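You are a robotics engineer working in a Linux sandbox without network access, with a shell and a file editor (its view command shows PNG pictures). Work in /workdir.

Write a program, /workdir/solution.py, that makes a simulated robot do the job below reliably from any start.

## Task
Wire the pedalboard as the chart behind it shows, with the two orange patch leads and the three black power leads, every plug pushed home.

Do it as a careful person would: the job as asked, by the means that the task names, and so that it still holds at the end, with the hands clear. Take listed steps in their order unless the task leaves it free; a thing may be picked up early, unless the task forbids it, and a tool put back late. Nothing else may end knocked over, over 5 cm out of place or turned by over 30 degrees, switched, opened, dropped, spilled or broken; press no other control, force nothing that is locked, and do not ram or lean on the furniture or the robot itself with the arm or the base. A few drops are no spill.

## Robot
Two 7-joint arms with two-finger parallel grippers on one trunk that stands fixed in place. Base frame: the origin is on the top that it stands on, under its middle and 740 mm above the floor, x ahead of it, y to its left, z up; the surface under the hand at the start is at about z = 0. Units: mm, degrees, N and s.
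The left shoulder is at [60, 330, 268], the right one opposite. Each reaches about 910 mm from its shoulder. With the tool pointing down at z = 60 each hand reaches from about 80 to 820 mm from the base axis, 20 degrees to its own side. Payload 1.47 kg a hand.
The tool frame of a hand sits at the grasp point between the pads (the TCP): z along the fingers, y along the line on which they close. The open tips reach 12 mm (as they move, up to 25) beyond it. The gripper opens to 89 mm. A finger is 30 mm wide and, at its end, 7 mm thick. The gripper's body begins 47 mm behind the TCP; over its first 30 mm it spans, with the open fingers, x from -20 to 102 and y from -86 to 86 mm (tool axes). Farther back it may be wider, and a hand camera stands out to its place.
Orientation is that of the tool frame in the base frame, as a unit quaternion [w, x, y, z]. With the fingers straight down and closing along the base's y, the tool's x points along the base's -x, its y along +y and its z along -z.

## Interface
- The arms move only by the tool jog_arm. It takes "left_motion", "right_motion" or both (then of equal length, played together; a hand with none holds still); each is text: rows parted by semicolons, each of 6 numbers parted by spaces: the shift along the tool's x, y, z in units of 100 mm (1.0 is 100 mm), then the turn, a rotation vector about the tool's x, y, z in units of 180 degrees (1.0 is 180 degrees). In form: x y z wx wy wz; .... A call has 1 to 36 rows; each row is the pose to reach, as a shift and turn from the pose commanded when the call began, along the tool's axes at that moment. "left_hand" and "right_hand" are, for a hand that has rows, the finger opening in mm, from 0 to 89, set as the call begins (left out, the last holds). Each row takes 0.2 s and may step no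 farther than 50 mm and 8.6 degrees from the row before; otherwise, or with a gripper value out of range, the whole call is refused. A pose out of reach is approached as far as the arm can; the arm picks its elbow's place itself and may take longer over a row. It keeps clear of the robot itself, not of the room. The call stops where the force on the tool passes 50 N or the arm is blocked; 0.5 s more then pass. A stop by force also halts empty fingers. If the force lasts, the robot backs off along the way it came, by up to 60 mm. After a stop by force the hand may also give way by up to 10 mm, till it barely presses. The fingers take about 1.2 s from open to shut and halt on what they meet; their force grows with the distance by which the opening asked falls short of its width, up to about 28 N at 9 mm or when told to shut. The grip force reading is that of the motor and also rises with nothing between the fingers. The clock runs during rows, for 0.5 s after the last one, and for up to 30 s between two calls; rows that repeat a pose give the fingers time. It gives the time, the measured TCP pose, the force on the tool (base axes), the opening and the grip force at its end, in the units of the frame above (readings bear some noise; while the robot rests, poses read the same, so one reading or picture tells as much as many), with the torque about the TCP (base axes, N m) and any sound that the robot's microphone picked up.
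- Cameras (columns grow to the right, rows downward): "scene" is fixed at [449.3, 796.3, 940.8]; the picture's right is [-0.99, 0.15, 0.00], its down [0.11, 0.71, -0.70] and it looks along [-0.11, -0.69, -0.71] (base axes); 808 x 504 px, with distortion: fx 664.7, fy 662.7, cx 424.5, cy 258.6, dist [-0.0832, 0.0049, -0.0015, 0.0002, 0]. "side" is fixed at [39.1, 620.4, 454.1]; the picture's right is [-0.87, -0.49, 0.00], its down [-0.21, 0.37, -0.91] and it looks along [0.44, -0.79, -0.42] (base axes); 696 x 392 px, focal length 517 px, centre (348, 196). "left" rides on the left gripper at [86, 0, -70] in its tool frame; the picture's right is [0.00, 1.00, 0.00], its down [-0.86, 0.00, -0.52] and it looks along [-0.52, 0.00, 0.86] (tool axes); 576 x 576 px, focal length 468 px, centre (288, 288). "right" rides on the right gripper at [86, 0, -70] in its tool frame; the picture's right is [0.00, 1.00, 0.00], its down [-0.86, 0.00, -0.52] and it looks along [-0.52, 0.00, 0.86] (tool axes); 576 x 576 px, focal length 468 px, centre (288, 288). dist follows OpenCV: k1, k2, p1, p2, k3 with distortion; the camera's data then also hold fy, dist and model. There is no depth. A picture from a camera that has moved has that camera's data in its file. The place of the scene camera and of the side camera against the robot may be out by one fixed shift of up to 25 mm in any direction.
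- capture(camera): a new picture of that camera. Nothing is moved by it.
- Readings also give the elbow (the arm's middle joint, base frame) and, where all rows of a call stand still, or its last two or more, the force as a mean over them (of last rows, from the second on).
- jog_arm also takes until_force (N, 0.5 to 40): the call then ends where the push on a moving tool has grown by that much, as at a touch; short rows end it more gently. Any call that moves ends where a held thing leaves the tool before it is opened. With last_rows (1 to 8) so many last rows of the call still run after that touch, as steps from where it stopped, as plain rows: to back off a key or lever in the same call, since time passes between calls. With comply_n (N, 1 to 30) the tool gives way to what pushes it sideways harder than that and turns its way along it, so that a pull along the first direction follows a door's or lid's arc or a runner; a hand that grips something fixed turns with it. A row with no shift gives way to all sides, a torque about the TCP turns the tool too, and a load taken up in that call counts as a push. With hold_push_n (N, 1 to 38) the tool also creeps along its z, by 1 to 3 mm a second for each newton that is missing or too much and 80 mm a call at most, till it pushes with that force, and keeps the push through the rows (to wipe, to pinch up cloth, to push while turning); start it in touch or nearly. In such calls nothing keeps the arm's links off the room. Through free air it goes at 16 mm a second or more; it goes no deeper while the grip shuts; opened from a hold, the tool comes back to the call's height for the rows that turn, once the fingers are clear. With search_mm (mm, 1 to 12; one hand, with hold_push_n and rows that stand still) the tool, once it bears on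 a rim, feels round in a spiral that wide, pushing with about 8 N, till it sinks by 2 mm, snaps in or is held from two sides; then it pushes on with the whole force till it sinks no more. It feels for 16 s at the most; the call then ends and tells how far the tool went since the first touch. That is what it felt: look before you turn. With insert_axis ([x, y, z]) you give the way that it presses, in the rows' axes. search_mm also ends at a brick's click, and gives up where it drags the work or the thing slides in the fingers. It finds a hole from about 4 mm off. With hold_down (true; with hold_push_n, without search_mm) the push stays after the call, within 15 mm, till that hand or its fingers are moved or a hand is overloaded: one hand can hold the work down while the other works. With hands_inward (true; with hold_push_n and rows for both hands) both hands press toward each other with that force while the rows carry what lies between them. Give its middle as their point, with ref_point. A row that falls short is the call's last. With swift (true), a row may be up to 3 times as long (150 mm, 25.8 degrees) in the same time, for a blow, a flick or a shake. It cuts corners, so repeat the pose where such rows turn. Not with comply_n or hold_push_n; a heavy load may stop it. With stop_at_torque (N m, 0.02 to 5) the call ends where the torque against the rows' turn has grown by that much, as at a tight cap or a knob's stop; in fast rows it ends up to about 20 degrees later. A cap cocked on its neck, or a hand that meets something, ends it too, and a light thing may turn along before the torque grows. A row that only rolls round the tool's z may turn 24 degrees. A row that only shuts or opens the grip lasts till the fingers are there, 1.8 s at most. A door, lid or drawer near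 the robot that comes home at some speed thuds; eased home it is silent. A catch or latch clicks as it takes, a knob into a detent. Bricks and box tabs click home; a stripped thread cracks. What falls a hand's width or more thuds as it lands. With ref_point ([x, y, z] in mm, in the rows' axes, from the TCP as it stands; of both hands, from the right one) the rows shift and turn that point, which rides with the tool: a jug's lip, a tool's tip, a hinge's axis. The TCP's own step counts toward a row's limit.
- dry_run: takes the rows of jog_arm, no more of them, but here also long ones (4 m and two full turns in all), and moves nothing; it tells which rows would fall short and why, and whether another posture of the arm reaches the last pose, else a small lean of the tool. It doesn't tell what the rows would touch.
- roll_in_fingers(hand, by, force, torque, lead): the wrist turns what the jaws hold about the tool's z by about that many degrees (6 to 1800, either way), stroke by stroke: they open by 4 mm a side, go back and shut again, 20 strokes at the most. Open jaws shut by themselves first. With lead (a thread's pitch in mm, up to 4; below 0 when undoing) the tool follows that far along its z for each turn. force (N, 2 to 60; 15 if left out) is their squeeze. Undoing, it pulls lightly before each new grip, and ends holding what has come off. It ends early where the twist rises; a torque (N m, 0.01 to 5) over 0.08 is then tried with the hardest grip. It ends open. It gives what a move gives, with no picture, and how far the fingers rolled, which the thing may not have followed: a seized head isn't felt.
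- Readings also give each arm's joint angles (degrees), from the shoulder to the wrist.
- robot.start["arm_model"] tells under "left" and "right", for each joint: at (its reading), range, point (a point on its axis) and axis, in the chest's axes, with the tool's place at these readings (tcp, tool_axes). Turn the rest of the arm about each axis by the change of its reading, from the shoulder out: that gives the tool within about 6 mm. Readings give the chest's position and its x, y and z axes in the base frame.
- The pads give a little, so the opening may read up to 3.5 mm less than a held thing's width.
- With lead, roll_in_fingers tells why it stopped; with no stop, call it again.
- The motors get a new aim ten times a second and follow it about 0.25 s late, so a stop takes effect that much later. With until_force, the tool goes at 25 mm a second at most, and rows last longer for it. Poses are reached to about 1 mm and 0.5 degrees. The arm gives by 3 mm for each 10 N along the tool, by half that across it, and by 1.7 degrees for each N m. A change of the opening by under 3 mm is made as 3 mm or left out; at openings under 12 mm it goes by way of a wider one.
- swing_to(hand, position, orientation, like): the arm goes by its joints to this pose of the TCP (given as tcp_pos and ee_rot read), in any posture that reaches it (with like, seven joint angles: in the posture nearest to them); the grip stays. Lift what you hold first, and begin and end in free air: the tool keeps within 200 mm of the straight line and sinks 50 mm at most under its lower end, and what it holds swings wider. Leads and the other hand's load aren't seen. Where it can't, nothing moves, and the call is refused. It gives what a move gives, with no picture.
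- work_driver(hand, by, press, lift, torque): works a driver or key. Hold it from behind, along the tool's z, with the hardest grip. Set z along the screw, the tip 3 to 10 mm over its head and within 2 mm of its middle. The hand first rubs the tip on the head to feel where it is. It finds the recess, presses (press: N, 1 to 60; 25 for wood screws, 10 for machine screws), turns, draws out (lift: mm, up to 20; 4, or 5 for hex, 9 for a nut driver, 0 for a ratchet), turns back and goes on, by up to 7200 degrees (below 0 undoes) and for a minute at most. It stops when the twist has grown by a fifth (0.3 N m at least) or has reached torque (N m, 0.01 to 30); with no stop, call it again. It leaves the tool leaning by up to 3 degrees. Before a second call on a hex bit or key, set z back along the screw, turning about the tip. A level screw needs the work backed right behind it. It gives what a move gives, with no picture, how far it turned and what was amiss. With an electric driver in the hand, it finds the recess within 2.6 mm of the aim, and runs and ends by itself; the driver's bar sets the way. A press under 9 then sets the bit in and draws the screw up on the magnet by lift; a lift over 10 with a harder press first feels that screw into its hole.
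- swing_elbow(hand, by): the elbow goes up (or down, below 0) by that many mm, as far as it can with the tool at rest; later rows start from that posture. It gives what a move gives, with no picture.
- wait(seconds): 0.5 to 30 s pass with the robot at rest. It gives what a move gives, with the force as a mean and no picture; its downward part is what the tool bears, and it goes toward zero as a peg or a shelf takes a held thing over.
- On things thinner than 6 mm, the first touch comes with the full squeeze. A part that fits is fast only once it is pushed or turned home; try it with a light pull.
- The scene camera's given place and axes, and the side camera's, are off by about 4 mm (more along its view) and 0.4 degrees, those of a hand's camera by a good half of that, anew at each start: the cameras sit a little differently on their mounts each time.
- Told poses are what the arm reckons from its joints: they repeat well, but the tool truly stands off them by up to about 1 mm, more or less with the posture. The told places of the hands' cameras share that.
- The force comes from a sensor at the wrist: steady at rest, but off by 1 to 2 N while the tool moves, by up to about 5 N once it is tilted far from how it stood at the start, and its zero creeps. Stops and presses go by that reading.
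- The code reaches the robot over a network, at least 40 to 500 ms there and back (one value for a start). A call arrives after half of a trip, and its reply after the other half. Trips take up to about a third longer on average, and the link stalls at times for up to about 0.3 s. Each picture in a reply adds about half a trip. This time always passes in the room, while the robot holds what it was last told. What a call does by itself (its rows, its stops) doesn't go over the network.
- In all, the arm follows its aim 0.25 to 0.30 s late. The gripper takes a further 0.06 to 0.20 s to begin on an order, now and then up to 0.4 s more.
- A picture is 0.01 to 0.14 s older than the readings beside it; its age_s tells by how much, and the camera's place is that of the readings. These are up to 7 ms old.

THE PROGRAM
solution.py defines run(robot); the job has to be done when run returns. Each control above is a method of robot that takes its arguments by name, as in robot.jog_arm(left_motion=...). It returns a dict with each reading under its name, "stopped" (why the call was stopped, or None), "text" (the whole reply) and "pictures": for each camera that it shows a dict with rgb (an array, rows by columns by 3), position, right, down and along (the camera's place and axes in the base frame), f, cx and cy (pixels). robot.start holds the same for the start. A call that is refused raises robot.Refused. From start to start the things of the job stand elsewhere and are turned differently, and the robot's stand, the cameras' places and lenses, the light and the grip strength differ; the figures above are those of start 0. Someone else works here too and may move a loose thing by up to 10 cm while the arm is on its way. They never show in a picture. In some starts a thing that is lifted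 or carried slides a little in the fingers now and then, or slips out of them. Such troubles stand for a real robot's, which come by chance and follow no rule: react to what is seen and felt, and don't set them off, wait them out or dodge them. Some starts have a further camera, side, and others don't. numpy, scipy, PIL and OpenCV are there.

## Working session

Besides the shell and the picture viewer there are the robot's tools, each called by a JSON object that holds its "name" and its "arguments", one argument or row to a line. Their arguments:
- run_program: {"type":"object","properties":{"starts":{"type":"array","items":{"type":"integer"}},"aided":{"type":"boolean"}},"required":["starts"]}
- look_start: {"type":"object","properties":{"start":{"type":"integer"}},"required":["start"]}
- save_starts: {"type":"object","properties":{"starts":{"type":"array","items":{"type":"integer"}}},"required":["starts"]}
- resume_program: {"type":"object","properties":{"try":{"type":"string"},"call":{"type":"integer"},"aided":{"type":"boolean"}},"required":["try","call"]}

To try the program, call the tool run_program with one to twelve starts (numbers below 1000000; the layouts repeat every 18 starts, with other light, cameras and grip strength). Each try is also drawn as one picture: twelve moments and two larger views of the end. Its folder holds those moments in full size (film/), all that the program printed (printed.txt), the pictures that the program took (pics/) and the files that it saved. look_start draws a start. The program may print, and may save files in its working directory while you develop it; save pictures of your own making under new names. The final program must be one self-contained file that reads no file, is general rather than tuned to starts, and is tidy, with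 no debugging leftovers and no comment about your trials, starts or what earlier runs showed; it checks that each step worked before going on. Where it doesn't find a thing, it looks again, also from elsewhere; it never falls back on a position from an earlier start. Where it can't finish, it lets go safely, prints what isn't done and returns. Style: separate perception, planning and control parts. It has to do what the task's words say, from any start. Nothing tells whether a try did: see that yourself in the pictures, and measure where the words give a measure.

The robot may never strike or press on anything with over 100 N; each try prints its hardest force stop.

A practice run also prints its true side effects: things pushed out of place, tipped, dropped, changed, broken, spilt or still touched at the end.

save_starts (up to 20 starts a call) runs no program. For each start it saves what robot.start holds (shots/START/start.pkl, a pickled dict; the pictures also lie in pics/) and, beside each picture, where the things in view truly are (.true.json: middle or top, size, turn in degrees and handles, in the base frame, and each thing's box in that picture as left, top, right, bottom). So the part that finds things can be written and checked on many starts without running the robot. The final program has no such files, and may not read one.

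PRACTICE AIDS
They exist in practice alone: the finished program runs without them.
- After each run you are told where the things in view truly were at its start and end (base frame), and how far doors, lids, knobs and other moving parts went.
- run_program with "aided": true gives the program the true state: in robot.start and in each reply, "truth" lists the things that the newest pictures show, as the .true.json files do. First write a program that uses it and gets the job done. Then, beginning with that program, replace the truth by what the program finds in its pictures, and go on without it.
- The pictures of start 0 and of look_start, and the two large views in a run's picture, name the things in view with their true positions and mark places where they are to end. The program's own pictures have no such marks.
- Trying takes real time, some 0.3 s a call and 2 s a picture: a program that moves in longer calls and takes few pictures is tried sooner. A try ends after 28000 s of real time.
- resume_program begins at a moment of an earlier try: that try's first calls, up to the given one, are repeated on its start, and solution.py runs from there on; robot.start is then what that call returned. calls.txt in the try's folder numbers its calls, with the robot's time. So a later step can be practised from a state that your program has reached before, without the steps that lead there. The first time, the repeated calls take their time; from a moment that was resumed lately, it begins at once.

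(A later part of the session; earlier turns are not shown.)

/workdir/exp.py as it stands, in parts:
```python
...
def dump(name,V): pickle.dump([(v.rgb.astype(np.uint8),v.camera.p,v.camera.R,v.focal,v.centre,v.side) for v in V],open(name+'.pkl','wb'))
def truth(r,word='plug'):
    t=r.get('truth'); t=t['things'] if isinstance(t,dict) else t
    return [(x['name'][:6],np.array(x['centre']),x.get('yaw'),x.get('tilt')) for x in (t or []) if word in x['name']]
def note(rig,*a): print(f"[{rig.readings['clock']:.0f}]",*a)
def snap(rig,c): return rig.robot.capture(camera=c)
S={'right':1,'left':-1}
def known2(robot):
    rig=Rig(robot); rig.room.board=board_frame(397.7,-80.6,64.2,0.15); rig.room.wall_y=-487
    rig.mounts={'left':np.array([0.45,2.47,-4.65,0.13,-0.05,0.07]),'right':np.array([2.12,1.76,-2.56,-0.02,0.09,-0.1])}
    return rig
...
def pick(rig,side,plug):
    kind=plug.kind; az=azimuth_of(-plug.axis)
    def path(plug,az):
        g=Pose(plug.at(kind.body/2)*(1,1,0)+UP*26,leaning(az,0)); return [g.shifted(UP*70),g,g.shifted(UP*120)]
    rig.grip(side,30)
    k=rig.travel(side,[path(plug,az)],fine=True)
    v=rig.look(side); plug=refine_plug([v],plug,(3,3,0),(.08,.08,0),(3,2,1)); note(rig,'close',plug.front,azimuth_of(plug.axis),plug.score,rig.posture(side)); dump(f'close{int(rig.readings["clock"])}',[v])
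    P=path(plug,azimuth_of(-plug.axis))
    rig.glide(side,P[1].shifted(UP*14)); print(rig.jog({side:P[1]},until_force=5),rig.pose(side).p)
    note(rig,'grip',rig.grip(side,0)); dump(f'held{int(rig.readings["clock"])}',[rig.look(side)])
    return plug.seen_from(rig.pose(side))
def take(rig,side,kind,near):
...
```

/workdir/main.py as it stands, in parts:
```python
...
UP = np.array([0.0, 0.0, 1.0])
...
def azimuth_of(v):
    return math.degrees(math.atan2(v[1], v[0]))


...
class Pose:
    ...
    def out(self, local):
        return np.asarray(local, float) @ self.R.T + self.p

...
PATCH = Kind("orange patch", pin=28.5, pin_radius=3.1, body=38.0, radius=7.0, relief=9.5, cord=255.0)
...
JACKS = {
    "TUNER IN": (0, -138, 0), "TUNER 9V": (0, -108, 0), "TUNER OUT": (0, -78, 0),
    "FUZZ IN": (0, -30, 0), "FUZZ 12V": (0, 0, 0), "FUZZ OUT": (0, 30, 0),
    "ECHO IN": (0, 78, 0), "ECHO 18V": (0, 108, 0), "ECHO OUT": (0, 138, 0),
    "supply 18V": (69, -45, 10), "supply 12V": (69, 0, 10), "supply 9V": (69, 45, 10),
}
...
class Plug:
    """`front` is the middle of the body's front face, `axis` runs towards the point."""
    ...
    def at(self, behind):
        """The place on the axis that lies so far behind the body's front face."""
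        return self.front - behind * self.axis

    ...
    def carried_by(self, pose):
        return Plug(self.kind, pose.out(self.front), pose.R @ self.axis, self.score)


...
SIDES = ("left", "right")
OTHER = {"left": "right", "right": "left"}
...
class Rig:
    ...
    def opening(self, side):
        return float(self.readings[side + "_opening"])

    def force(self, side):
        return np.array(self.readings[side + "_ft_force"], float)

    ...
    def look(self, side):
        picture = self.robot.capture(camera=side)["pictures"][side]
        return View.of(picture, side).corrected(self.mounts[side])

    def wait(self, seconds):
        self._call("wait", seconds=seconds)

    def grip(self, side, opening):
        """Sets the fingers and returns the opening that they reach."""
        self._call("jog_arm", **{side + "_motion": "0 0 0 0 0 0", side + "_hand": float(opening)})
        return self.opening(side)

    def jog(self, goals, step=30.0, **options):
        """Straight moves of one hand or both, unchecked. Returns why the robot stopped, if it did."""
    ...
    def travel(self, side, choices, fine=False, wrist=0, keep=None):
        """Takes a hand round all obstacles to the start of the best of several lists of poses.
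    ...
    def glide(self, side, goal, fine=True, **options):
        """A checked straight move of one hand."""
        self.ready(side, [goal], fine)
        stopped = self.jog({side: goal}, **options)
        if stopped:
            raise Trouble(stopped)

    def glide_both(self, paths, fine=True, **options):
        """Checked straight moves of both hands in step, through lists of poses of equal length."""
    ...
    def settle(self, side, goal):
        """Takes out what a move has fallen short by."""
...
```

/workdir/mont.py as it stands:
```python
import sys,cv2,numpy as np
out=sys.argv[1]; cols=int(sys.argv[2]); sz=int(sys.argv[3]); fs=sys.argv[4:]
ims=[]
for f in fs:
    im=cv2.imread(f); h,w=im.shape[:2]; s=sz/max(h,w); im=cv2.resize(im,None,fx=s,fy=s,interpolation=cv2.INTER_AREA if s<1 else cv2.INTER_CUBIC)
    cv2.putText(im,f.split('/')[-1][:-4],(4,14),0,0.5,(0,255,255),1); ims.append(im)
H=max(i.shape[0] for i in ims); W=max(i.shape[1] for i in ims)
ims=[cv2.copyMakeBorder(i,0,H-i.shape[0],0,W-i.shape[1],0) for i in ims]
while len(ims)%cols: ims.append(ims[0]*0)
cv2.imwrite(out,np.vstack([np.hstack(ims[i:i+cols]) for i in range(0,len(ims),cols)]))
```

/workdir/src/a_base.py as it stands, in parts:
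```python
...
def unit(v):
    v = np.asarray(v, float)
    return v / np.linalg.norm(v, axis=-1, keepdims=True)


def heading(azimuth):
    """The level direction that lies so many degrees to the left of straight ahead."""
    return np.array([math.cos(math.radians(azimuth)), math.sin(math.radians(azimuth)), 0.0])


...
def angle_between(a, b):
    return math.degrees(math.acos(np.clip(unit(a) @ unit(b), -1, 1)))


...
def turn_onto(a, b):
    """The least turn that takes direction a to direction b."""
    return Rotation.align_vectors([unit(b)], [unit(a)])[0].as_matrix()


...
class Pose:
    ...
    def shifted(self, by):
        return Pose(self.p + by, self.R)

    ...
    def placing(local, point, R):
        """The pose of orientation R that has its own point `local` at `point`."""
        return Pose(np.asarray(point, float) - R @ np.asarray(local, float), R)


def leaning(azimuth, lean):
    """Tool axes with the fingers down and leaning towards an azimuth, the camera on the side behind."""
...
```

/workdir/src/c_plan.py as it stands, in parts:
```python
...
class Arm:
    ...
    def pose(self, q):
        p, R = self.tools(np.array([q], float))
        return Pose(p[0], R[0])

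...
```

{"name": "run_program", "arguments": {
  "starts": [2],
  "aided": true
}}

```text
start 2: the program crashed; ended at 24 s after 12 calls; force stops 0; side effects: none; picture: runs/006_start2/film.png
truly, at the start (base frame, mm): orange patch lead middle [339.0, -262.0, 4.0]; orange patch plug middle [237.0, -267.0, 7.0], turned -64.0 degrees; orange patch plug middle [253.0, -299.0, 7.0], turned -64.0 degrees; orange patch lead middle [508.0, -425.0, 3.0]; orange patch plug middle [427.0, -365.0, 7.0], turned -116.0 degrees; orange patch plug middle [411.0, -397.0, 7.0], turned -116.0 degrees; black power lead middle [289.0, 114.0, 3.0]; black power plug middle [183.0, 125.0, 6.0], turned -86.0 degrees; black power plug middle [185.0, 89.0, 6.0], turned -86.0 degrees; black power lead middle [285.0, 139.0, 5.0]; black power plug middle [204.0, 206.0, 6.0], turned -123.0 degrees; black power plug middle [184.0, 175.0, 6.0], turned -123.0 degrees; black power lead middle [282.0, 256.0, 3.0]; black power plug middle [180.0, 289.0, 6.0], turned -98.0 degrees; black power plug middle [175.0, 253.0, 6.0], turned -98.0 degrees; wiring chart middle [648.0, -60.0, 133.0], turned -89.0 degrees
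truly, at the end (base frame, mm): orange patch lead middle [339.0, -262.0, 4.0]; orange patch plug middle [237.0, -267.0, 7.0], turned -64.0 degrees; orange patch plug middle [253.0, -299.0, 7.0], turned -64.0 degrees; orange patch lead middle [508.0, -425.0, 3.0]; orange patch plug middle [427.0, -365.0, 7.0], turned -116.0 degrees; orange patch plug middle [411.0, -397.0, 7.0], turned -116.0 degrees; black power lead middle [289.0, 114.0, 3.0]; black power plug middle [183.0, 125.0, 6.0], turned -86.0 degrees; black power plug middle [185.0, 89.0, 6.0], turned -86.0 degrees; black power lead middle [285.0, 139.0, 5.0]; black power plug middle [204.0, 206.0, 6.0], turned -123.0 degrees; black power plug middle [184.0, 175.0, 6.0], turned -123.0 degrees; black power lead middle [282.0, 256.0, 3.0]; black power plug middle [180.0, 289.0, 6.0], turned -98.0 degrees; black power plug middle [175.0, 253.0, 6.0], turned -98.0 degrees; white shipping box lid flap middle [370.0, 367.0, 2.0], turned to 0.0 degrees (shut 90.0, open 0.0)
truly, parts that move: white shipping box lid flap turns from 90 (shut) to 0 (open) degrees: 0 at the start, 0 to 0 on the way, 0 at the end
[21] [(array([ 246.1, -303.9,    7. ]), 0.63), (array([ 230.1, -271.6,    7. ]), 0.61), (array([ 404.3, -393.7,    7. ]), 0.57), (array([ 420.2, -361.3,    7. ]), 0.56), (array([ 289.6, -287.1,    7. ]), 0.21), (array([ 309.6, -242.2,    7. ]), 0.21), (array([ 466.5, -380.2,    7. ]), 0.21), (array([ 451.4, -411.9,    7. ]), 0.21), (array([ 400.7, -268.3,    7. ]), 0.21), (array([ 399.5, -257. ,    7. ]), 0.17)]
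Traceback (most recent call last):
  File "solution.py", line 12, in run
    held=pick(rig,'right',P[0]); kind=PATCH
  File "/workdir/exp.py", line 22, in pick
    k=rig.travel(side,[path(plug,az)],fine=True)
  File "/workdir/main.py", line 919, in travel
    raise Trouble(f"the {side} hand has no free way to {np.round(choices[0][0].p)}")
main.Trouble: the right hand has no free way to [ 263. -296.   96.]
```

```bash
cd /workdir && wc -l main.py src/* && python3 - <<'E'
p='exp.py'; s=open(p).read()
s=s.replace("k=rig.travel(side,[path(plug,az)],fine=True)","k=rig.travel(side,[path(plug,az),path(plug,az+180)],fine=True); note(rig,'way round',k)")
s=s.replace("P=path(plug,azimuth_of(-plug.axis))","P=path(plug,azimuth_of(-plug.axis)+180*k)")
open(p,'w').write(s)
p='solution.py'; s=open(p).read()
s=s.replace("held=pick(rig,'right',P[0])","held=pick(rig,'right',[p for p in P if p.front[0]>380][0])")
open(p,'w').write(s)
E
```

```text
  954 main.py
  101 src/a_base.py
   35 src/b_facts.py
  162 src/bb_see.py
  157 src/bb_see2.py
  379 src/c_plan.py
  120 src/d_control.py
 1908 total
```

{"name": "run_program", "arguments": {
  "starts": [2],
  "aided": true
}}

```text
start 2: the program ran to its end; ended at 78 s after 66 calls; force stops 0; side effects: none; picture: runs/007_start2/film.png
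truly, at the start (base frame, mm): orange patch lead middle [339.0, -262.0, 4.0]; orange patch plug middle [237.0, -267.0, 7.0], turned -64.0 degrees; orange patch plug middle [253.0, -299.0, 7.0], turned -64.0 degrees; orange patch lead middle [508.0, -425.0, 3.0]; orange patch plug middle [427.0, -365.0, 7.0], turned -116.0 degrees; orange patch plug middle [411.0, -397.0, 7.0], turned -116.0 degrees; black power lead middle [289.0, 114.0, 3.0]; black power plug middle [183.0, 125.0, 6.0], turned -86.0 degrees; black power plug middle [185.0, 89.0, 6.0], turned -86.0 degrees; black power lead middle [285.0, 139.0, 5.0]; black power plug middle [204.0, 206.0, 6.0], turned -123.0 degrees; black power plug middle [184.0, 175.0, 6.0], turned -123.0 degrees; black power lead middle [282.0, 256.0, 3.0]; black power plug middle [180.0, 289.0, 6.0], turned -98.0 degrees; black power plug middle [175.0, 253.0, 6.0], turned -98.0 degrees; wiring chart middle [648.0, -60.0, 133.0], turned -89.0 degrees
truly, at the end (base frame, mm): orange patch lead middle [339.0, -262.0, 4.0]; orange patch plug middle [237.0, -267.0, 7.0], turned -64.0 degrees; orange patch plug middle [253.0, -299.0, 7.0], turned -64.0 degrees; orange patch lead middle [235.0, 52.0, 31.0]; orange patch plug middle [327.0, 2.0, 71.0], turned 74.0 degrees; orange patch plug middle [329.0, 111.0, 12.0], turned -150.0 degrees; black power lead middle [288.0, 114.0, 3.0]; black power plug middle [183.0, 125.0, 6.0], turned -86.0 degrees; black power plug middle [183.0, 90.0, 6.0], turned -87.0 degrees; black power lead middle [286.0, 139.0, 5.0]; black power plug middle [204.0, 206.0, 6.0], turned -124.0 degrees; black power plug middle [184.0, 175.0, 6.0], turned -123.0 degrees; black power lead middle [282.0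, 256.0, 3.0]; black power plug middle [180.0, 289.0, 6.0], turned -98.0 degrees; black power plug middle [175.0, 253.0, 6.0], turned -98.0 degrees; white shipping box lid flap middle [370.0, 367.0, 2.0], turned to 0.0 degrees (shut 90.0, open 0.0)
truly, parts that move: white shipping box lid flap turns from 90 (shut) to 0 (open) degrees: 0 at the start, 0 to 0 on the way, 0 at the end
[21] [(array([ 246.1, -303.9,    7. ]), 0.63), (array([ 230.1, -271.6,    7. ]), 0.61), (array([ 404.3, -393.7,    7. ]), 0.57), (array([ 420.2, -361.3,    7. ]), 0.56), (array([ 289.6, -287.1,    7. ]), 0.21), (array([ 309.6, -242.2,    7. ]), 0.21), (array([ 466.5, -380.2,    7. ]), 0.21), (array([ 451.4, -411.9,    7. ]), 0.21), (array([ 400.7, -268.3,    7. ]), 0.21), (array([ 399.5, -257. ,    7. ]), 0.17)]
[27] way round 1
[27] close [ 400.9 -393.7    7. ] 153.97086121022386 0.6733338832855225 [-89.8 -29.   79.6 145.6  39.8  47.9 -14.4]
stopped in row 1 (right hand): the force on the tool changed by as much as was asked; the commanded pose now lies on the row's line, as far along as the tool got [ 418.1 -402.5   25.8]
[31] grip 13.5
[48] hanging [369.4  84.7 147.3] [  0.7   3.1 -57.2] 0.13509251177310944 expected [330.  60. 190.]
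[('orange', array([323., -60., 147.]), 29.0, 5), ('orange', array([330.,  -2., 445.]), 170.0, 110)]
[56] grip 0.0
[60] swapped [0.1 0.3 0. ] [-0.2  0.1 -0.3]
[69] hanging [320.6 167.5 224.9] [ -6.5  26.3 -50.5] 0.10119041055440903 expected [330. 120. 215.]
[('orange', array([327.,   2.,  71.]), 74.0, 90)]
[78] grip 0.0
Plug(kind=Kind(name='orange patch', pin=28.5, pin_radius=3.1, body=38.0, radius=7.0, relief=9.5, cord=255.0), front=array([ 8.5,  0. , 42.6]), axis=array([0.5, 0. , 0.9]), score=0.13509251177310944) Plug(kind=Kind(name='orange patch', pin=28.5, pin_radius=3.1, body=38.0, radius=7.0, relief=9.5, cord=255.0), front=array([ 8.4,  0. , 42.3]), axis=array([0.5, 0. , 0.9]), score=0.10119041055440903)
```

```bash
cd /workdir && cat >> exp.py <<'E'
def hang_point(held,pose):
    p=held.carried_by(pose); kind=p.kind; e=-p.axis; bend=math.radians(angle_between(e,-UP)); lam=30
    return p.at(kind.body+kind.relief)+unit(e*(1,1,0))*2*lam*math.sin(bend/2)-UP*(kind.cord+kind.relief+kind.body/2-2*lam*(1-math.cos(bend/2)))
def holding(held,R,H):
    return Pose(H-hang_point(held,Pose(np.zeros(3),R)),R)
def both_upright(rig,X,held,H):
    Y=OTHER[X]; kind=held.kind; s=S[X]
    rig.glide(X,rig.pose(X).shifted(UP*(kind.cord+150)))
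    opts=[holding(held,leaning(az,lean),H) for az,lean in (((s*90,30),) if held.axis[0]>0 else ((s*90,40),(s*120,40)))]
    k=rig.travel(X,[[o] for o in opts],wrist=1,keep=lambda p,R:(p[:,2]>kind.cord+140)&(R[:,2,2]<-0.7))
    py=take(rig,Y,kind,H); snap(rig,'scene')
    hy=holding(py,leaning(-s*90,15),H); print('hold',hy.p)
    far=np.array([0,s*1.,0])
    x0=rig.pose(X); mid=(x0.p[2]+rig.pose(Y).p[2])/2
    rig.glide_both({Y:[Pose(H*(1,1,0)+far*70+UP*(mid+20),leaning(-s*90,30)),hy],
                    X:[Pose(H*(1,1,0)-far*40+UP*(mid+50),x0.R),Pose(H*(1,1,0)-far*50+UP*(hy.p[2]-110),x0.R)]})
    snap(rig,'scene'); note(rig,'swapped',rig.force('left'),rig.force('right'))
    rig.grip(X,60); snap(rig,'scene')
    rig.glide(X,rig.pose(X).shifted(-far*70+UP*10)); snap(rig,'scene')
    px=take(rig,X,kind,H); snap(rig,'scene')
    P={X:px,Y:py}
    goal={h:[upright(P[h],h,H+np.array([0,-S[h]*60,20]))] for h in SIDES}
    rig.glide_both(goal); snap(rig,'scene'); dump(f'both{int(rig.readings["clock"])}',[rig.look(h) for h in SIDES])
    return P
def upright(held,side,front,yaw=0):
    R=leaning(90*S[side]+yaw,LEAN); R=turn_onto(R@held.axis,-UP)@R
    return Pose.placing(held.front,front,R)
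def insert(rig,side,held,jack,other=None,force=30):
    b=rig.room.board; J=b.out(JACKS[jack]); kind=held.kind
    g=upright(held,side,J+UP*(kind.pin+5)); rig.glide(side,g,step=15); rig.settle(side,g)
    dump(f'over{int(rig.readings["clock"])}',[rig.look(h) for h in SIDES]); snap(rig,'scene')
    r=rig.robot.jog_arm(**{side+'_motion':'; '.join(['0 0 0 0 0 0']*3)},hold_push_n=force,search_mm=6,insert_axis=held.axis.tolist()); rig.readings=r
    print(r['text'][:420].replace('\n',' | ')); note(rig,jack,'front off',held.carried_by(rig.pose(side)).front-J,rig.force(side),rig.opening(side))
    print([t for t in truth(snap(rig,'scene')) if t[1][2]>60],J)
    dump(f'in{int(rig.readings["clock"])}',[rig.look(h) for h in SIDES])
    rig.grip(side,2*kind.radius+6); note(rig,'open',rig.force(side))
    rig.room.standing[jack]=kind
    print(rig.jog({side:rig.pose(side).shifted(UP*60-25*heading(90*S[side]))},until_force=6)); snap(rig,'scene')
def plug_in(rig,P,jacks,first):
    b=rig.room.board; kind=P[first].kind; second=OTHER[first]
    J={h:b.out(JACKS[jacks[h]]) for h in SIDES}; mid=(J['left']+J['right'])/2
    over={h:J[h].copy() for h in SIDES}
    over[second][1]=max(abs(J[first][1]-J[second][1]),100)*-S[second]+J[first][1]
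    rig.glide_both({h:[upright(P[h],h,over[h]*(1,1,0)+UP*270),upright(P[h],h,over[h]+UP*(kind.pin+(40 if h==first else 90)))] for h in SIDES})
    insert(rig,first,P[first],jacks[first])
    rig.glide(first,rig.pose(first).shifted(UP*130-110*heading(90*S[first])))
    rig.glide(second,upright(P[second],second,J[second]+UP*(kind.pin+50)))
    insert(rig,second,P[second],jacks[second])
    rig.glide(second,rig.pose(second).shifted(UP*130-110*heading(90*S[second]))); snap(rig,'scene')
def park(rig,side):
    rig.travel(side,[[Pose(np.array([280,-S[side]*300,340.]),leaning(S[side]*az,10))] for az in (90,120)],wrist=1)
E
cat > solution.py <<'E'
import sys; sys.path.insert(0,'/workdir')
from exp import *
def run(robot):
    rig=known2(robot); b=rig.room.board
    park(rig,'left')
    held=pick(rig,'right',Plug(PATCH,np.array([401,-393.7,7]),heading(154)))
    P=both_upright(rig,'right',held,np.array([220,0,250.]))
    plug_in(rig,P,{'right':'TUNER OUT','left':'FUZZ IN'},'right')
E
```

```text
(no output)
```

{"name": "run_program", "arguments": {
  "starts": [2],
  "aided": true
}}

```text
start 2: the program crashed; ended at 98 s after 75 calls; force stops 0; side effects: pb patch1 a is still touched; picture: runs/008_start2/film.png
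truly, at the start (base frame, mm): orange patch lead middle [339.0, -262.0, 4.0]; orange patch plug middle [237.0, -267.0, 7.0], turned -64.0 degrees; orange patch plug middle [253.0, -299.0, 7.0], turned -64.0 degrees; orange patch lead middle [508.0, -425.0, 3.0]; orange patch plug middle [427.0, -365.0, 7.0], turned -116.0 degrees; orange patch plug middle [411.0, -397.0, 7.0], turned -116.0 degrees; black power lead middle [289.0, 114.0, 3.0]; black power plug middle [183.0, 125.0, 6.0], turned -86.0 degrees; black power plug middle [185.0, 89.0, 6.0], turned -86.0 degrees; black power lead middle [285.0, 139.0, 5.0]; black power plug middle [204.0, 206.0, 6.0], turned -123.0 degrees; black power plug middle [184.0, 175.0, 6.0], turned -123.0 degrees; black power lead middle [282.0, 256.0, 3.0]; black power plug middle [180.0, 289.0, 6.0], turned -98.0 degrees; black power plug middle [175.0, 253.0, 6.0], turned -98.0 degrees; wiring chart middle [648.0, -60.0, 133.0], turned -89.0 degrees
truly, at the end (base frame, mm): orange patch plug middle [237.0, -267.0, 7.0], turned -64.0 degrees; orange patch plug middle [253.0, -299.0, 7.0], turned -64.0 degrees; orange patch lead middle [394.0, -51.0, 162.0]; orange patch plug middle [397.0, -45.0, 193.0], turned 30.0 degrees; orange patch plug middle [368.0, -76.0, 71.0], turned 97.0 degrees; black power lead middle [289.0, 114.0, 3.0]; black power plug middle [183.0, 125.0, 6.0], turned -86.0 degrees; black power plug middle [185.0, 89.0, 6.0], turned -86.0 degrees; black power lead middle [285.0, 139.0, 5.0]; black power plug middle [204.0, 206.0, 6.0], turned -123.0 degrees; black power plug middle [184.0, 175.0, 6.0], turned -123.0 degrees; black power lead middle [282.0, 256.0, 3.0]; black power plug middle [180.0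, 289.0, 6.0], turned -98.0 degrees; black power plug middle [175.0, 253.0, 6.0], turned -98.0 degrees; wiring chart middle [648.0, -60.0, 133.0], turned -89.0 degrees
truly, parts that move: white shipping box lid flap turns from 90 (shut) to 0 (open) degrees: 0 at the start, 0 to 0 on the way, 0 at the end
[14] way round 1
[14] close [ 401.1 -393.7    7. ] 154.27827079186613 0.6772890090942383 [-88.9 -29.3  78.6 146.3  40.2  48.  -15.3]
None [ 418.5 -402.3   25.8]
[18] grip 13.5
[34] hanging [242.3 -14.6 238.3] [  4.6  -6.4 -56.8] 0.3598235845565796 expected [220.   0. 250.]
[('orange', array([242.,  -8., 238.]), 28.0, 6), ('orange', array([220.,  54., 551.]), 161.0, 132)]
[40] grip 14.0
hold [220.   74.5 479.2]
[45] swapped [-0.6 -0.2 -1.4] [0.  0.1 0.4]
[57] hanging [225.1 -45.6 276.4] [  1.3   6.1 -57. ] 0.11556505411863327 expected [220.   0. 250.]
[('orange', array([220.,  82., 449.]), 28.0, 23), ('orange', array([225.,  47., 240.]), 171.0, 30)]
[62] grip 0.0
clock: 92.5 | left_tcp_pos: [397.2, -44.5, 224.4] | left_ee_rot: [0.186, 0.682, 0.683, -0.183] | left_ft_force: [-0.2, 0.6, -0.5] | left_mean force: [-0.23, 0.66, -0.41] | left_ft_torque: [-0.1, -0.01, 0.02] | left_opening: 14.0 | left_grip_force: 27.7 | left_joint angles: [27.7, -4.9, 13.5, 130.4, 38.1, 39.5, 104.7] | left_elbow: [77.1, 307.1, 563.9] | right_tcp_pos: [400.3, -178.3, 92.6] | right_ee_rot: [0.188, -0.682, 0.683, 0.182] | rig
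[92] TUNER OUT front off [  2.8  -5.6 -12.5] [4.1 0.6 6.7] 0.0
[('orange', array([397., -45., 193.]), 30.0, 8), ('orange', array([368., -76.,  71.]), 97.0, 90)] [ 397.9 -158.6   64.2]
[95] open [1.2 0.3 2.5]
None
Traceback (most recent call last):
  File "solution.py", line 8, in run
    plug_in(rig,P,{'right':'TUNER OUT','left':'FUZZ IN'},'right')
    ~~~~~~~^^^^^^^^^^^^^^^^^^^^^^^^^^^^^^^^^^^^^^^^^^^^^^^^^^^^^^
  File "/workdir/exp.py", line 90, in plug_in
    rig.glide(first,rig.pose(first).shifted(UP*130-110*heading(90*S[first])))
    ~~~~~~~~~^^^^^^^^^^^^^^^^^^^^^^^^^^^^^^^^^^^^^^^^^^^^^^^^^^^^^^^^^^^^^^^^
  File "/workdir/main.py", line 930, in glide
    self.ready(side, [goal], fine)
    ~~~~~~~~~~^^^^^^^^^^^^^^^^^^^^
  File "/workdir/main.py", line 925, in ready
    raise Trouble(f"the {side} hand can't move straight to {np.round(poses[-1].p)}")
main.Trouble: the right hand can't move straight to [ 397. -314.  278.]
```

```bash
cd /workdir && ls runs/008_start2/pics/*.png | tr '\n' ' ' ; cat > crop.py <<'E'
import sys,cv2,numpy as np
out=sys.argv[1]; cols=int(sys.argv[2]); x0,y0,x1,y1=map(int,sys.argv[3].split(',')); s=float(sys.argv[4]); fs=sys.argv[5:]
ims=[]
for f in fs:
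    im=cv2.resize(cv2.imread(f)[y0:y1,x0:x1],None,fx=s,fy=s,interpolation=cv2.INTER_CUBIC); cv2.putText(im,f.split('/')[-1][:-4],(4,14),0,0.5,(0,255,255),1); ims.append(im)
while len(ims)%cols: ims.append(ims[0]*0)
cv2.imwrite(out,np.vstack([np.hstack(ims[i:i+cols]) for i in range(0,len(ims),cols)]))
E
python3 mont.py tmp/a.png 3 640 $(ls runs/008_start2/pics/*_scene.png | tail -n +2 | head -9); python3 mont.py tmp/b.png 4 480 $(ls runs/008_start2/pics/*_left.png runs/008_start2/pics/*_right.png | sort | tail -n +3 | head -16)
```

```text
runs/008_start2/pics/000_left.png runs/008_start2/pics/000_right.png runs/008_start2/pics/000_scene.png runs/008_start2/pics/000_side.png runs/008_start2/pics/009_right.png runs/008_start2/pics/014_right.png runs/008_start2/pics/022_left.png runs/008_start2/pics/025_left.png runs/008_start2/pics/028_left.png runs/008_start2/pics/029_right.png runs/008_start2/pics/030_scene.png runs/008_start2/pics/034_left.png runs/008_start2/pics/037_left.png runs/008_start2/pics/038_scene.png runs/008_start2/pics/042_scene.png runs/008_start2/pics/044_scene.png runs/008_start2/pics/047_scene.png runs/008_start2/pics/050_right.png runs/008_start2/pics/054_right.png runs/008_start2/pics/056_right.png runs/008_start2/pics/057_left.png runs/008_start2/pics/058_scene.png runs/008_start2/pics/061_right.png runs/008_start2/pics/063_right.png runs/008_start2/pics/064_scene.png runs/008_start2/pics/066_scene.png runs/008_start2/pics/067_left.png runs/008_start2/pics/068_right.png runs/008_start2/pics/075_left.png runs/008_start2/pics/076_right.png runs/008_start2/pics/077_scene.png runs/008_start2/pics/080_scene.png runs/008_start2/pics/081_left.png runs/008_start2/pics/082_right.png runs/008_start2/pics/086_scene.png 
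```

View /workdir/tmp/a.png

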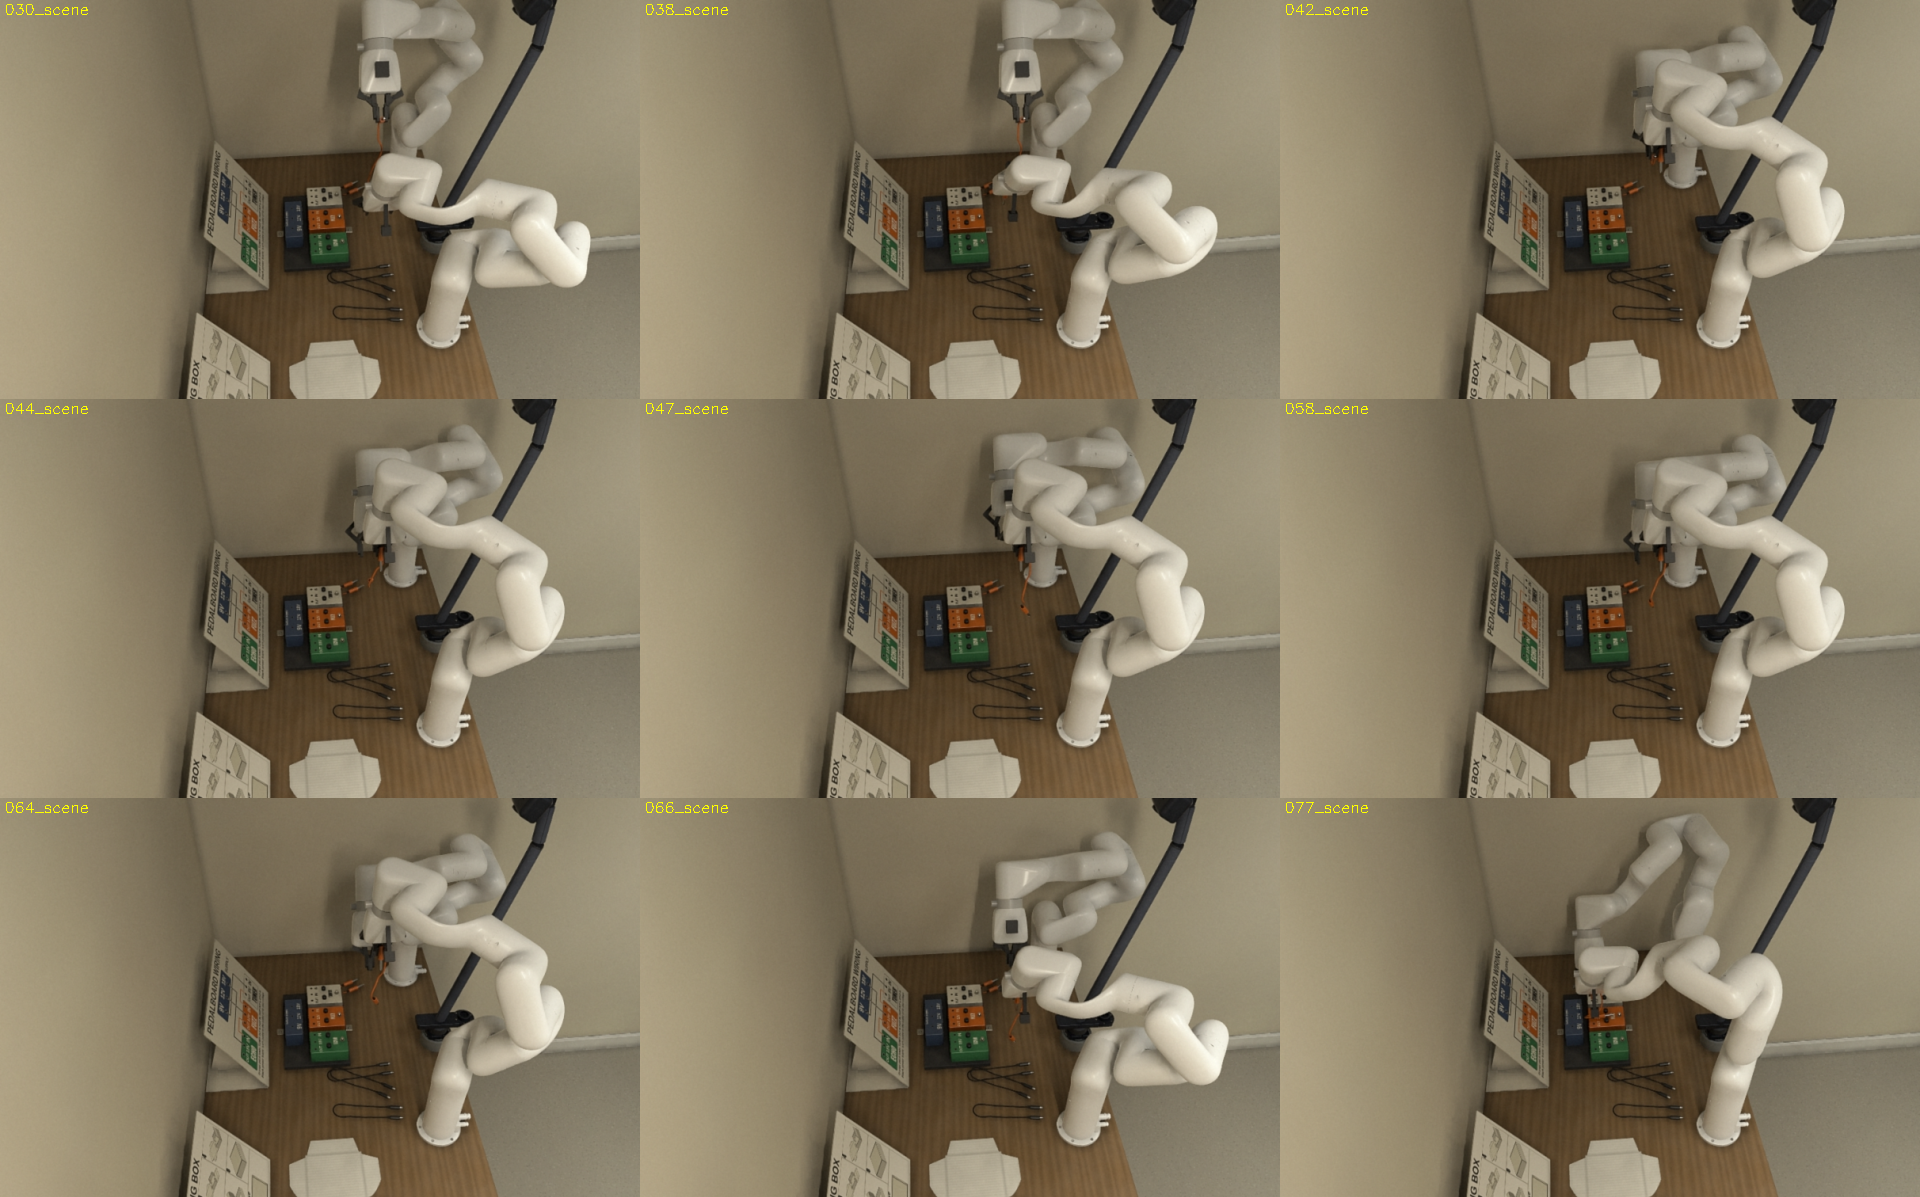

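View /workdir/tmp/b.png

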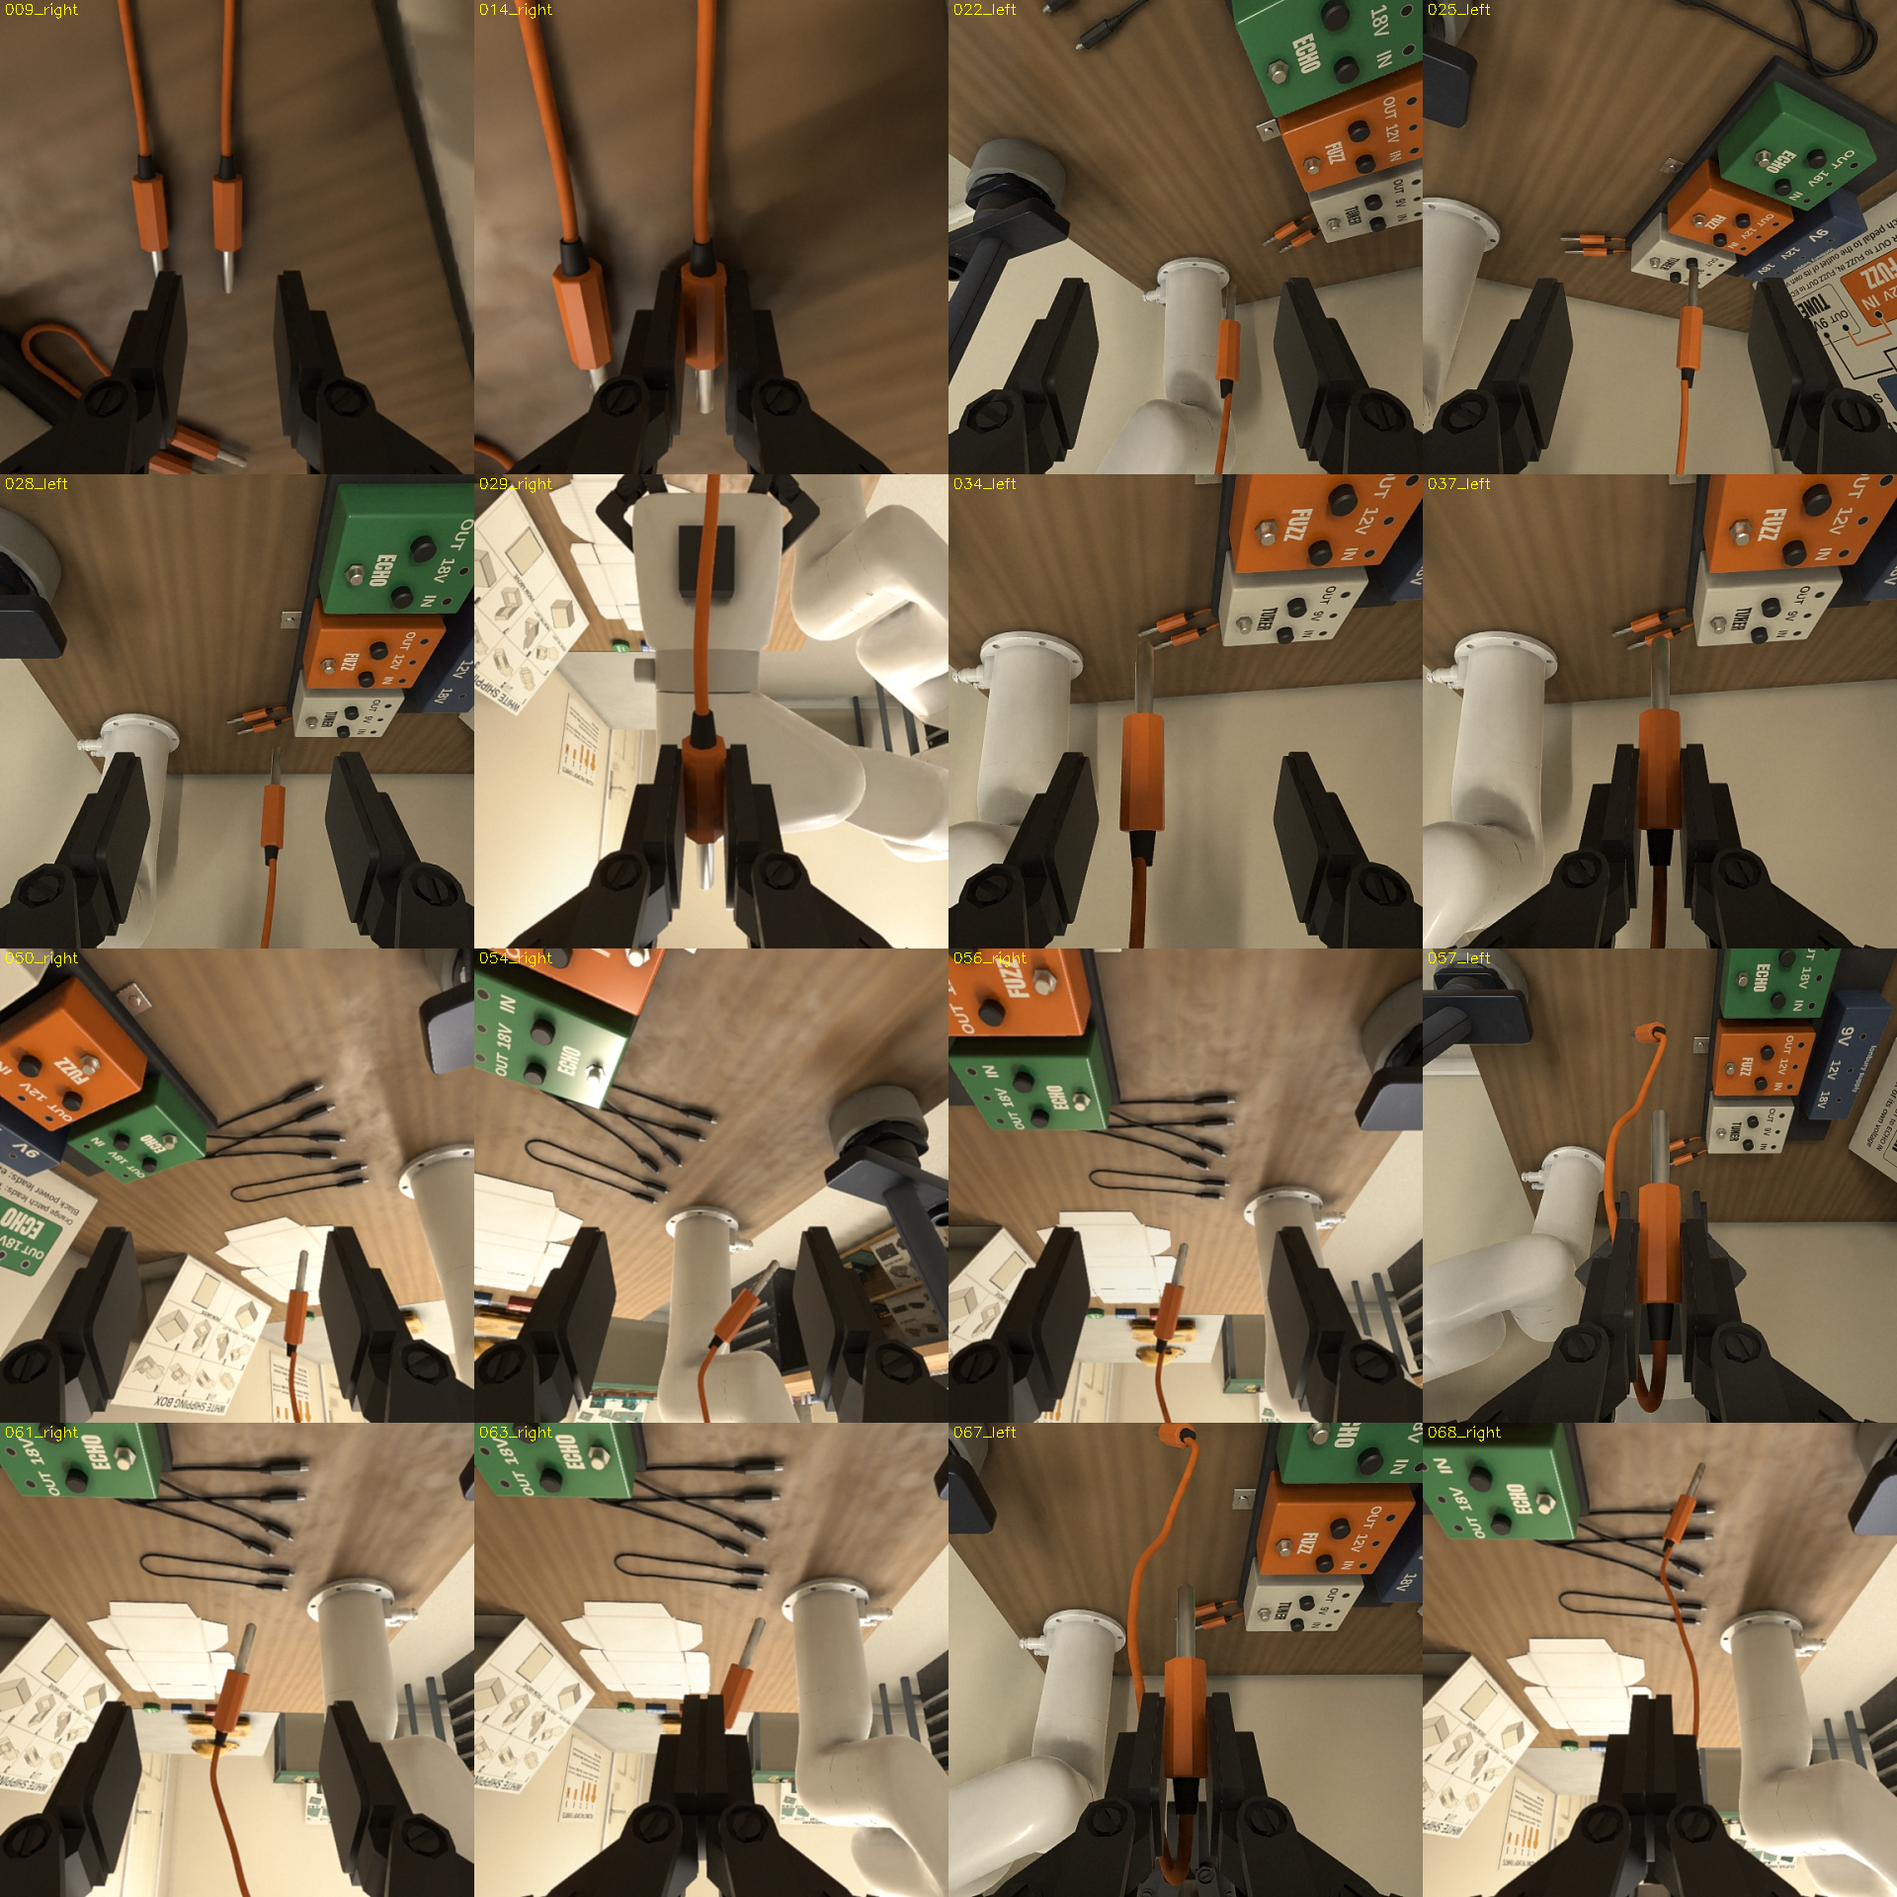

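```bash
cd /workdir && sed -n '14,24p;40,50p' runs/008_start2/calls.txt | cut -c1-150; cat > solution.py <<'E'
import sys; sys.path.insert(0,'/workdir')
from exp import *
def run(robot):
    t0=robot.start['clock']
    for k in range(5):
        out=[]
        for n in range(7):
            r=robot.capture(camera='scene'); T=[t for t in truth(r) if 60<t[1][2]<330]
            out.append(T[0][1][:2].tolist()+[T[0][3]] if T else None)
        r=robot.wait(seconds=5); print(round(r['clock']-t0-5,1),out)
E
python3 mont.py tmp/b.png 3 560 runs/008_start2/pics/07[56]_*.png runs/008_start2/pics/08[12]_*.png runs/008_start2/pics/086_scene.png
```

```text
14 25.5 s swing_to
15 27.0 s jog_arm
16 28.4 s swing_to
17 28.6 s capture
18 30.2 s swing_to
19 31.8 s swing_to
20 31.9 s capture
21 33.6 s swing_to
22 33.7 s capture
23 33.8 s capture
24 34.7 s capture
40 49.4 s capture
41 50.3 s jog_arm
42 52.0 s swing_to
43 52.3 s capture
44 53.8 s swing_to
45 55.3 s swing_to
46 55.4 s capture
47 56.9 s swing_to
48 57.0 s capture
49 57.1 s capture
50 58.0 s capture
```

{"name": "resume_program", "arguments": {
  "try": "008_start2",
  "call": 46,
  "aided": true
}}

```text
start 2: the program ran to its end; ended at 89 s after 40 calls; force stops 0; side effects: pb patch1 a is still touched; picture: runs/009_start2/film.png
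truly, at the start (base frame, mm): orange patch lead middle [339.0, -262.0, 4.0]; orange patch plug middle [237.0, -267.0, 7.0], turned -64.0 degrees; orange patch plug middle [253.0, -299.0, 7.0], turned -64.0 degrees; orange patch lead middle [508.0, -425.0, 3.0]; orange patch plug middle [427.0, -365.0, 7.0], turned -116.0 degrees; orange patch plug middle [411.0, -397.0, 7.0], turned -116.0 degrees; black power lead middle [289.0, 114.0, 3.0]; black power plug middle [183.0, 125.0, 6.0], turned -86.0 degrees; black power plug middle [185.0, 89.0, 6.0], turned -86.0 degrees; black power lead middle [285.0, 139.0, 5.0]; black power plug middle [204.0, 206.0, 6.0], turned -123.0 degrees; black power plug middle [184.0, 175.0, 6.0], turned -123.0 degrees; black power lead middle [282.0, 256.0, 3.0]; black power plug middle [180.0, 289.0, 6.0], turned -98.0 degrees; black power plug middle [175.0, 253.0, 6.0], turned -98.0 degrees; wiring chart middle [648.0, -60.0, 133.0], turned -89.0 degrees
truly, at the end (base frame, mm): orange patch plug middle [237.0, -267.0, 7.0], turned -64.0 degrees; orange patch plug middle [253.0, -299.0, 7.0], turned -64.0 degrees; orange patch lead middle [210.0, 50.0, 394.0]; orange patch plug middle [221.0, 82.0, 449.0], turned 28.0 degrees; orange patch plug middle [207.0, 30.0, 240.0], turned 166.0 degrees; black power lead middle [289.0, 114.0, 3.0]; black power plug middle [183.0, 125.0, 6.0], turned -86.0 degrees; black power plug middle [185.0, 89.0, 6.0], turned -86.0 degrees; black power lead middle [285.0, 139.0, 5.0]; black power plug middle [204.0, 206.0, 6.0], turned -123.0 degrees; black power plug middle [184.0, 175.0, 6.0], turned -123.0 degrees; black power lead middle [282.0, 256.0, 3.0]; black power plug middle [180.0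, 289.0, 6.0], turned -98.0 degrees; black power plug middle [175.0, 253.0, 6.0], turned -98.0 degrees; wiring chart middle [648.0, -60.0, 133.0], turned -89.0 degrees
truly, parts that move: white shipping box lid flap turns from 90 (shut) to 0 (open) degrees: 0 at the start, 0 to 0 on the way, 0 at the end
1.7 [[194.0, 6.0, 42], [219.0, 19.0, 36], [231.0, 40.0, 30], [224.0, 51.0, 29], [205.0, 46.0, 32], [186.0, 29.0, 39], [183.0, 12.0, 43]]
8.3 [[196.0, 23.0, 39], [189.0, 18.0, 41], [196.0, 22.0, 39], [211.0, 33.0, 34], [221.0, 40.0, 31], [221.0, 39.0, 32], [206.0, 29.0, 36]]
15.1 [[209.0, 31.0, 35], [205.0, 28.0, 36], [204.0, 28.0, 36], [205.0, 29.0, 36], [207.0, 31.0, 35], [208.0, 32.0, 35], [208.0, 31.0, 35]]
21.6 [[207.0, 30.0, 36], [207.0, 30.0, 36], [207.0, 30.0, 36], [207.0, 30.0, 36], [207.0, 30.0, 36], [207.0, 30.0, 36], [207.0, 30.0, 36]]
28.2 [[207.0, 30.0, 36], [207.0, 30.0, 36], [207.0, 30.0, 36], [207.0, 30.0, 36], [207.0, 30.0, 36], [207.0, 30.0, 36], [207.0, 30.0, 36]]
```

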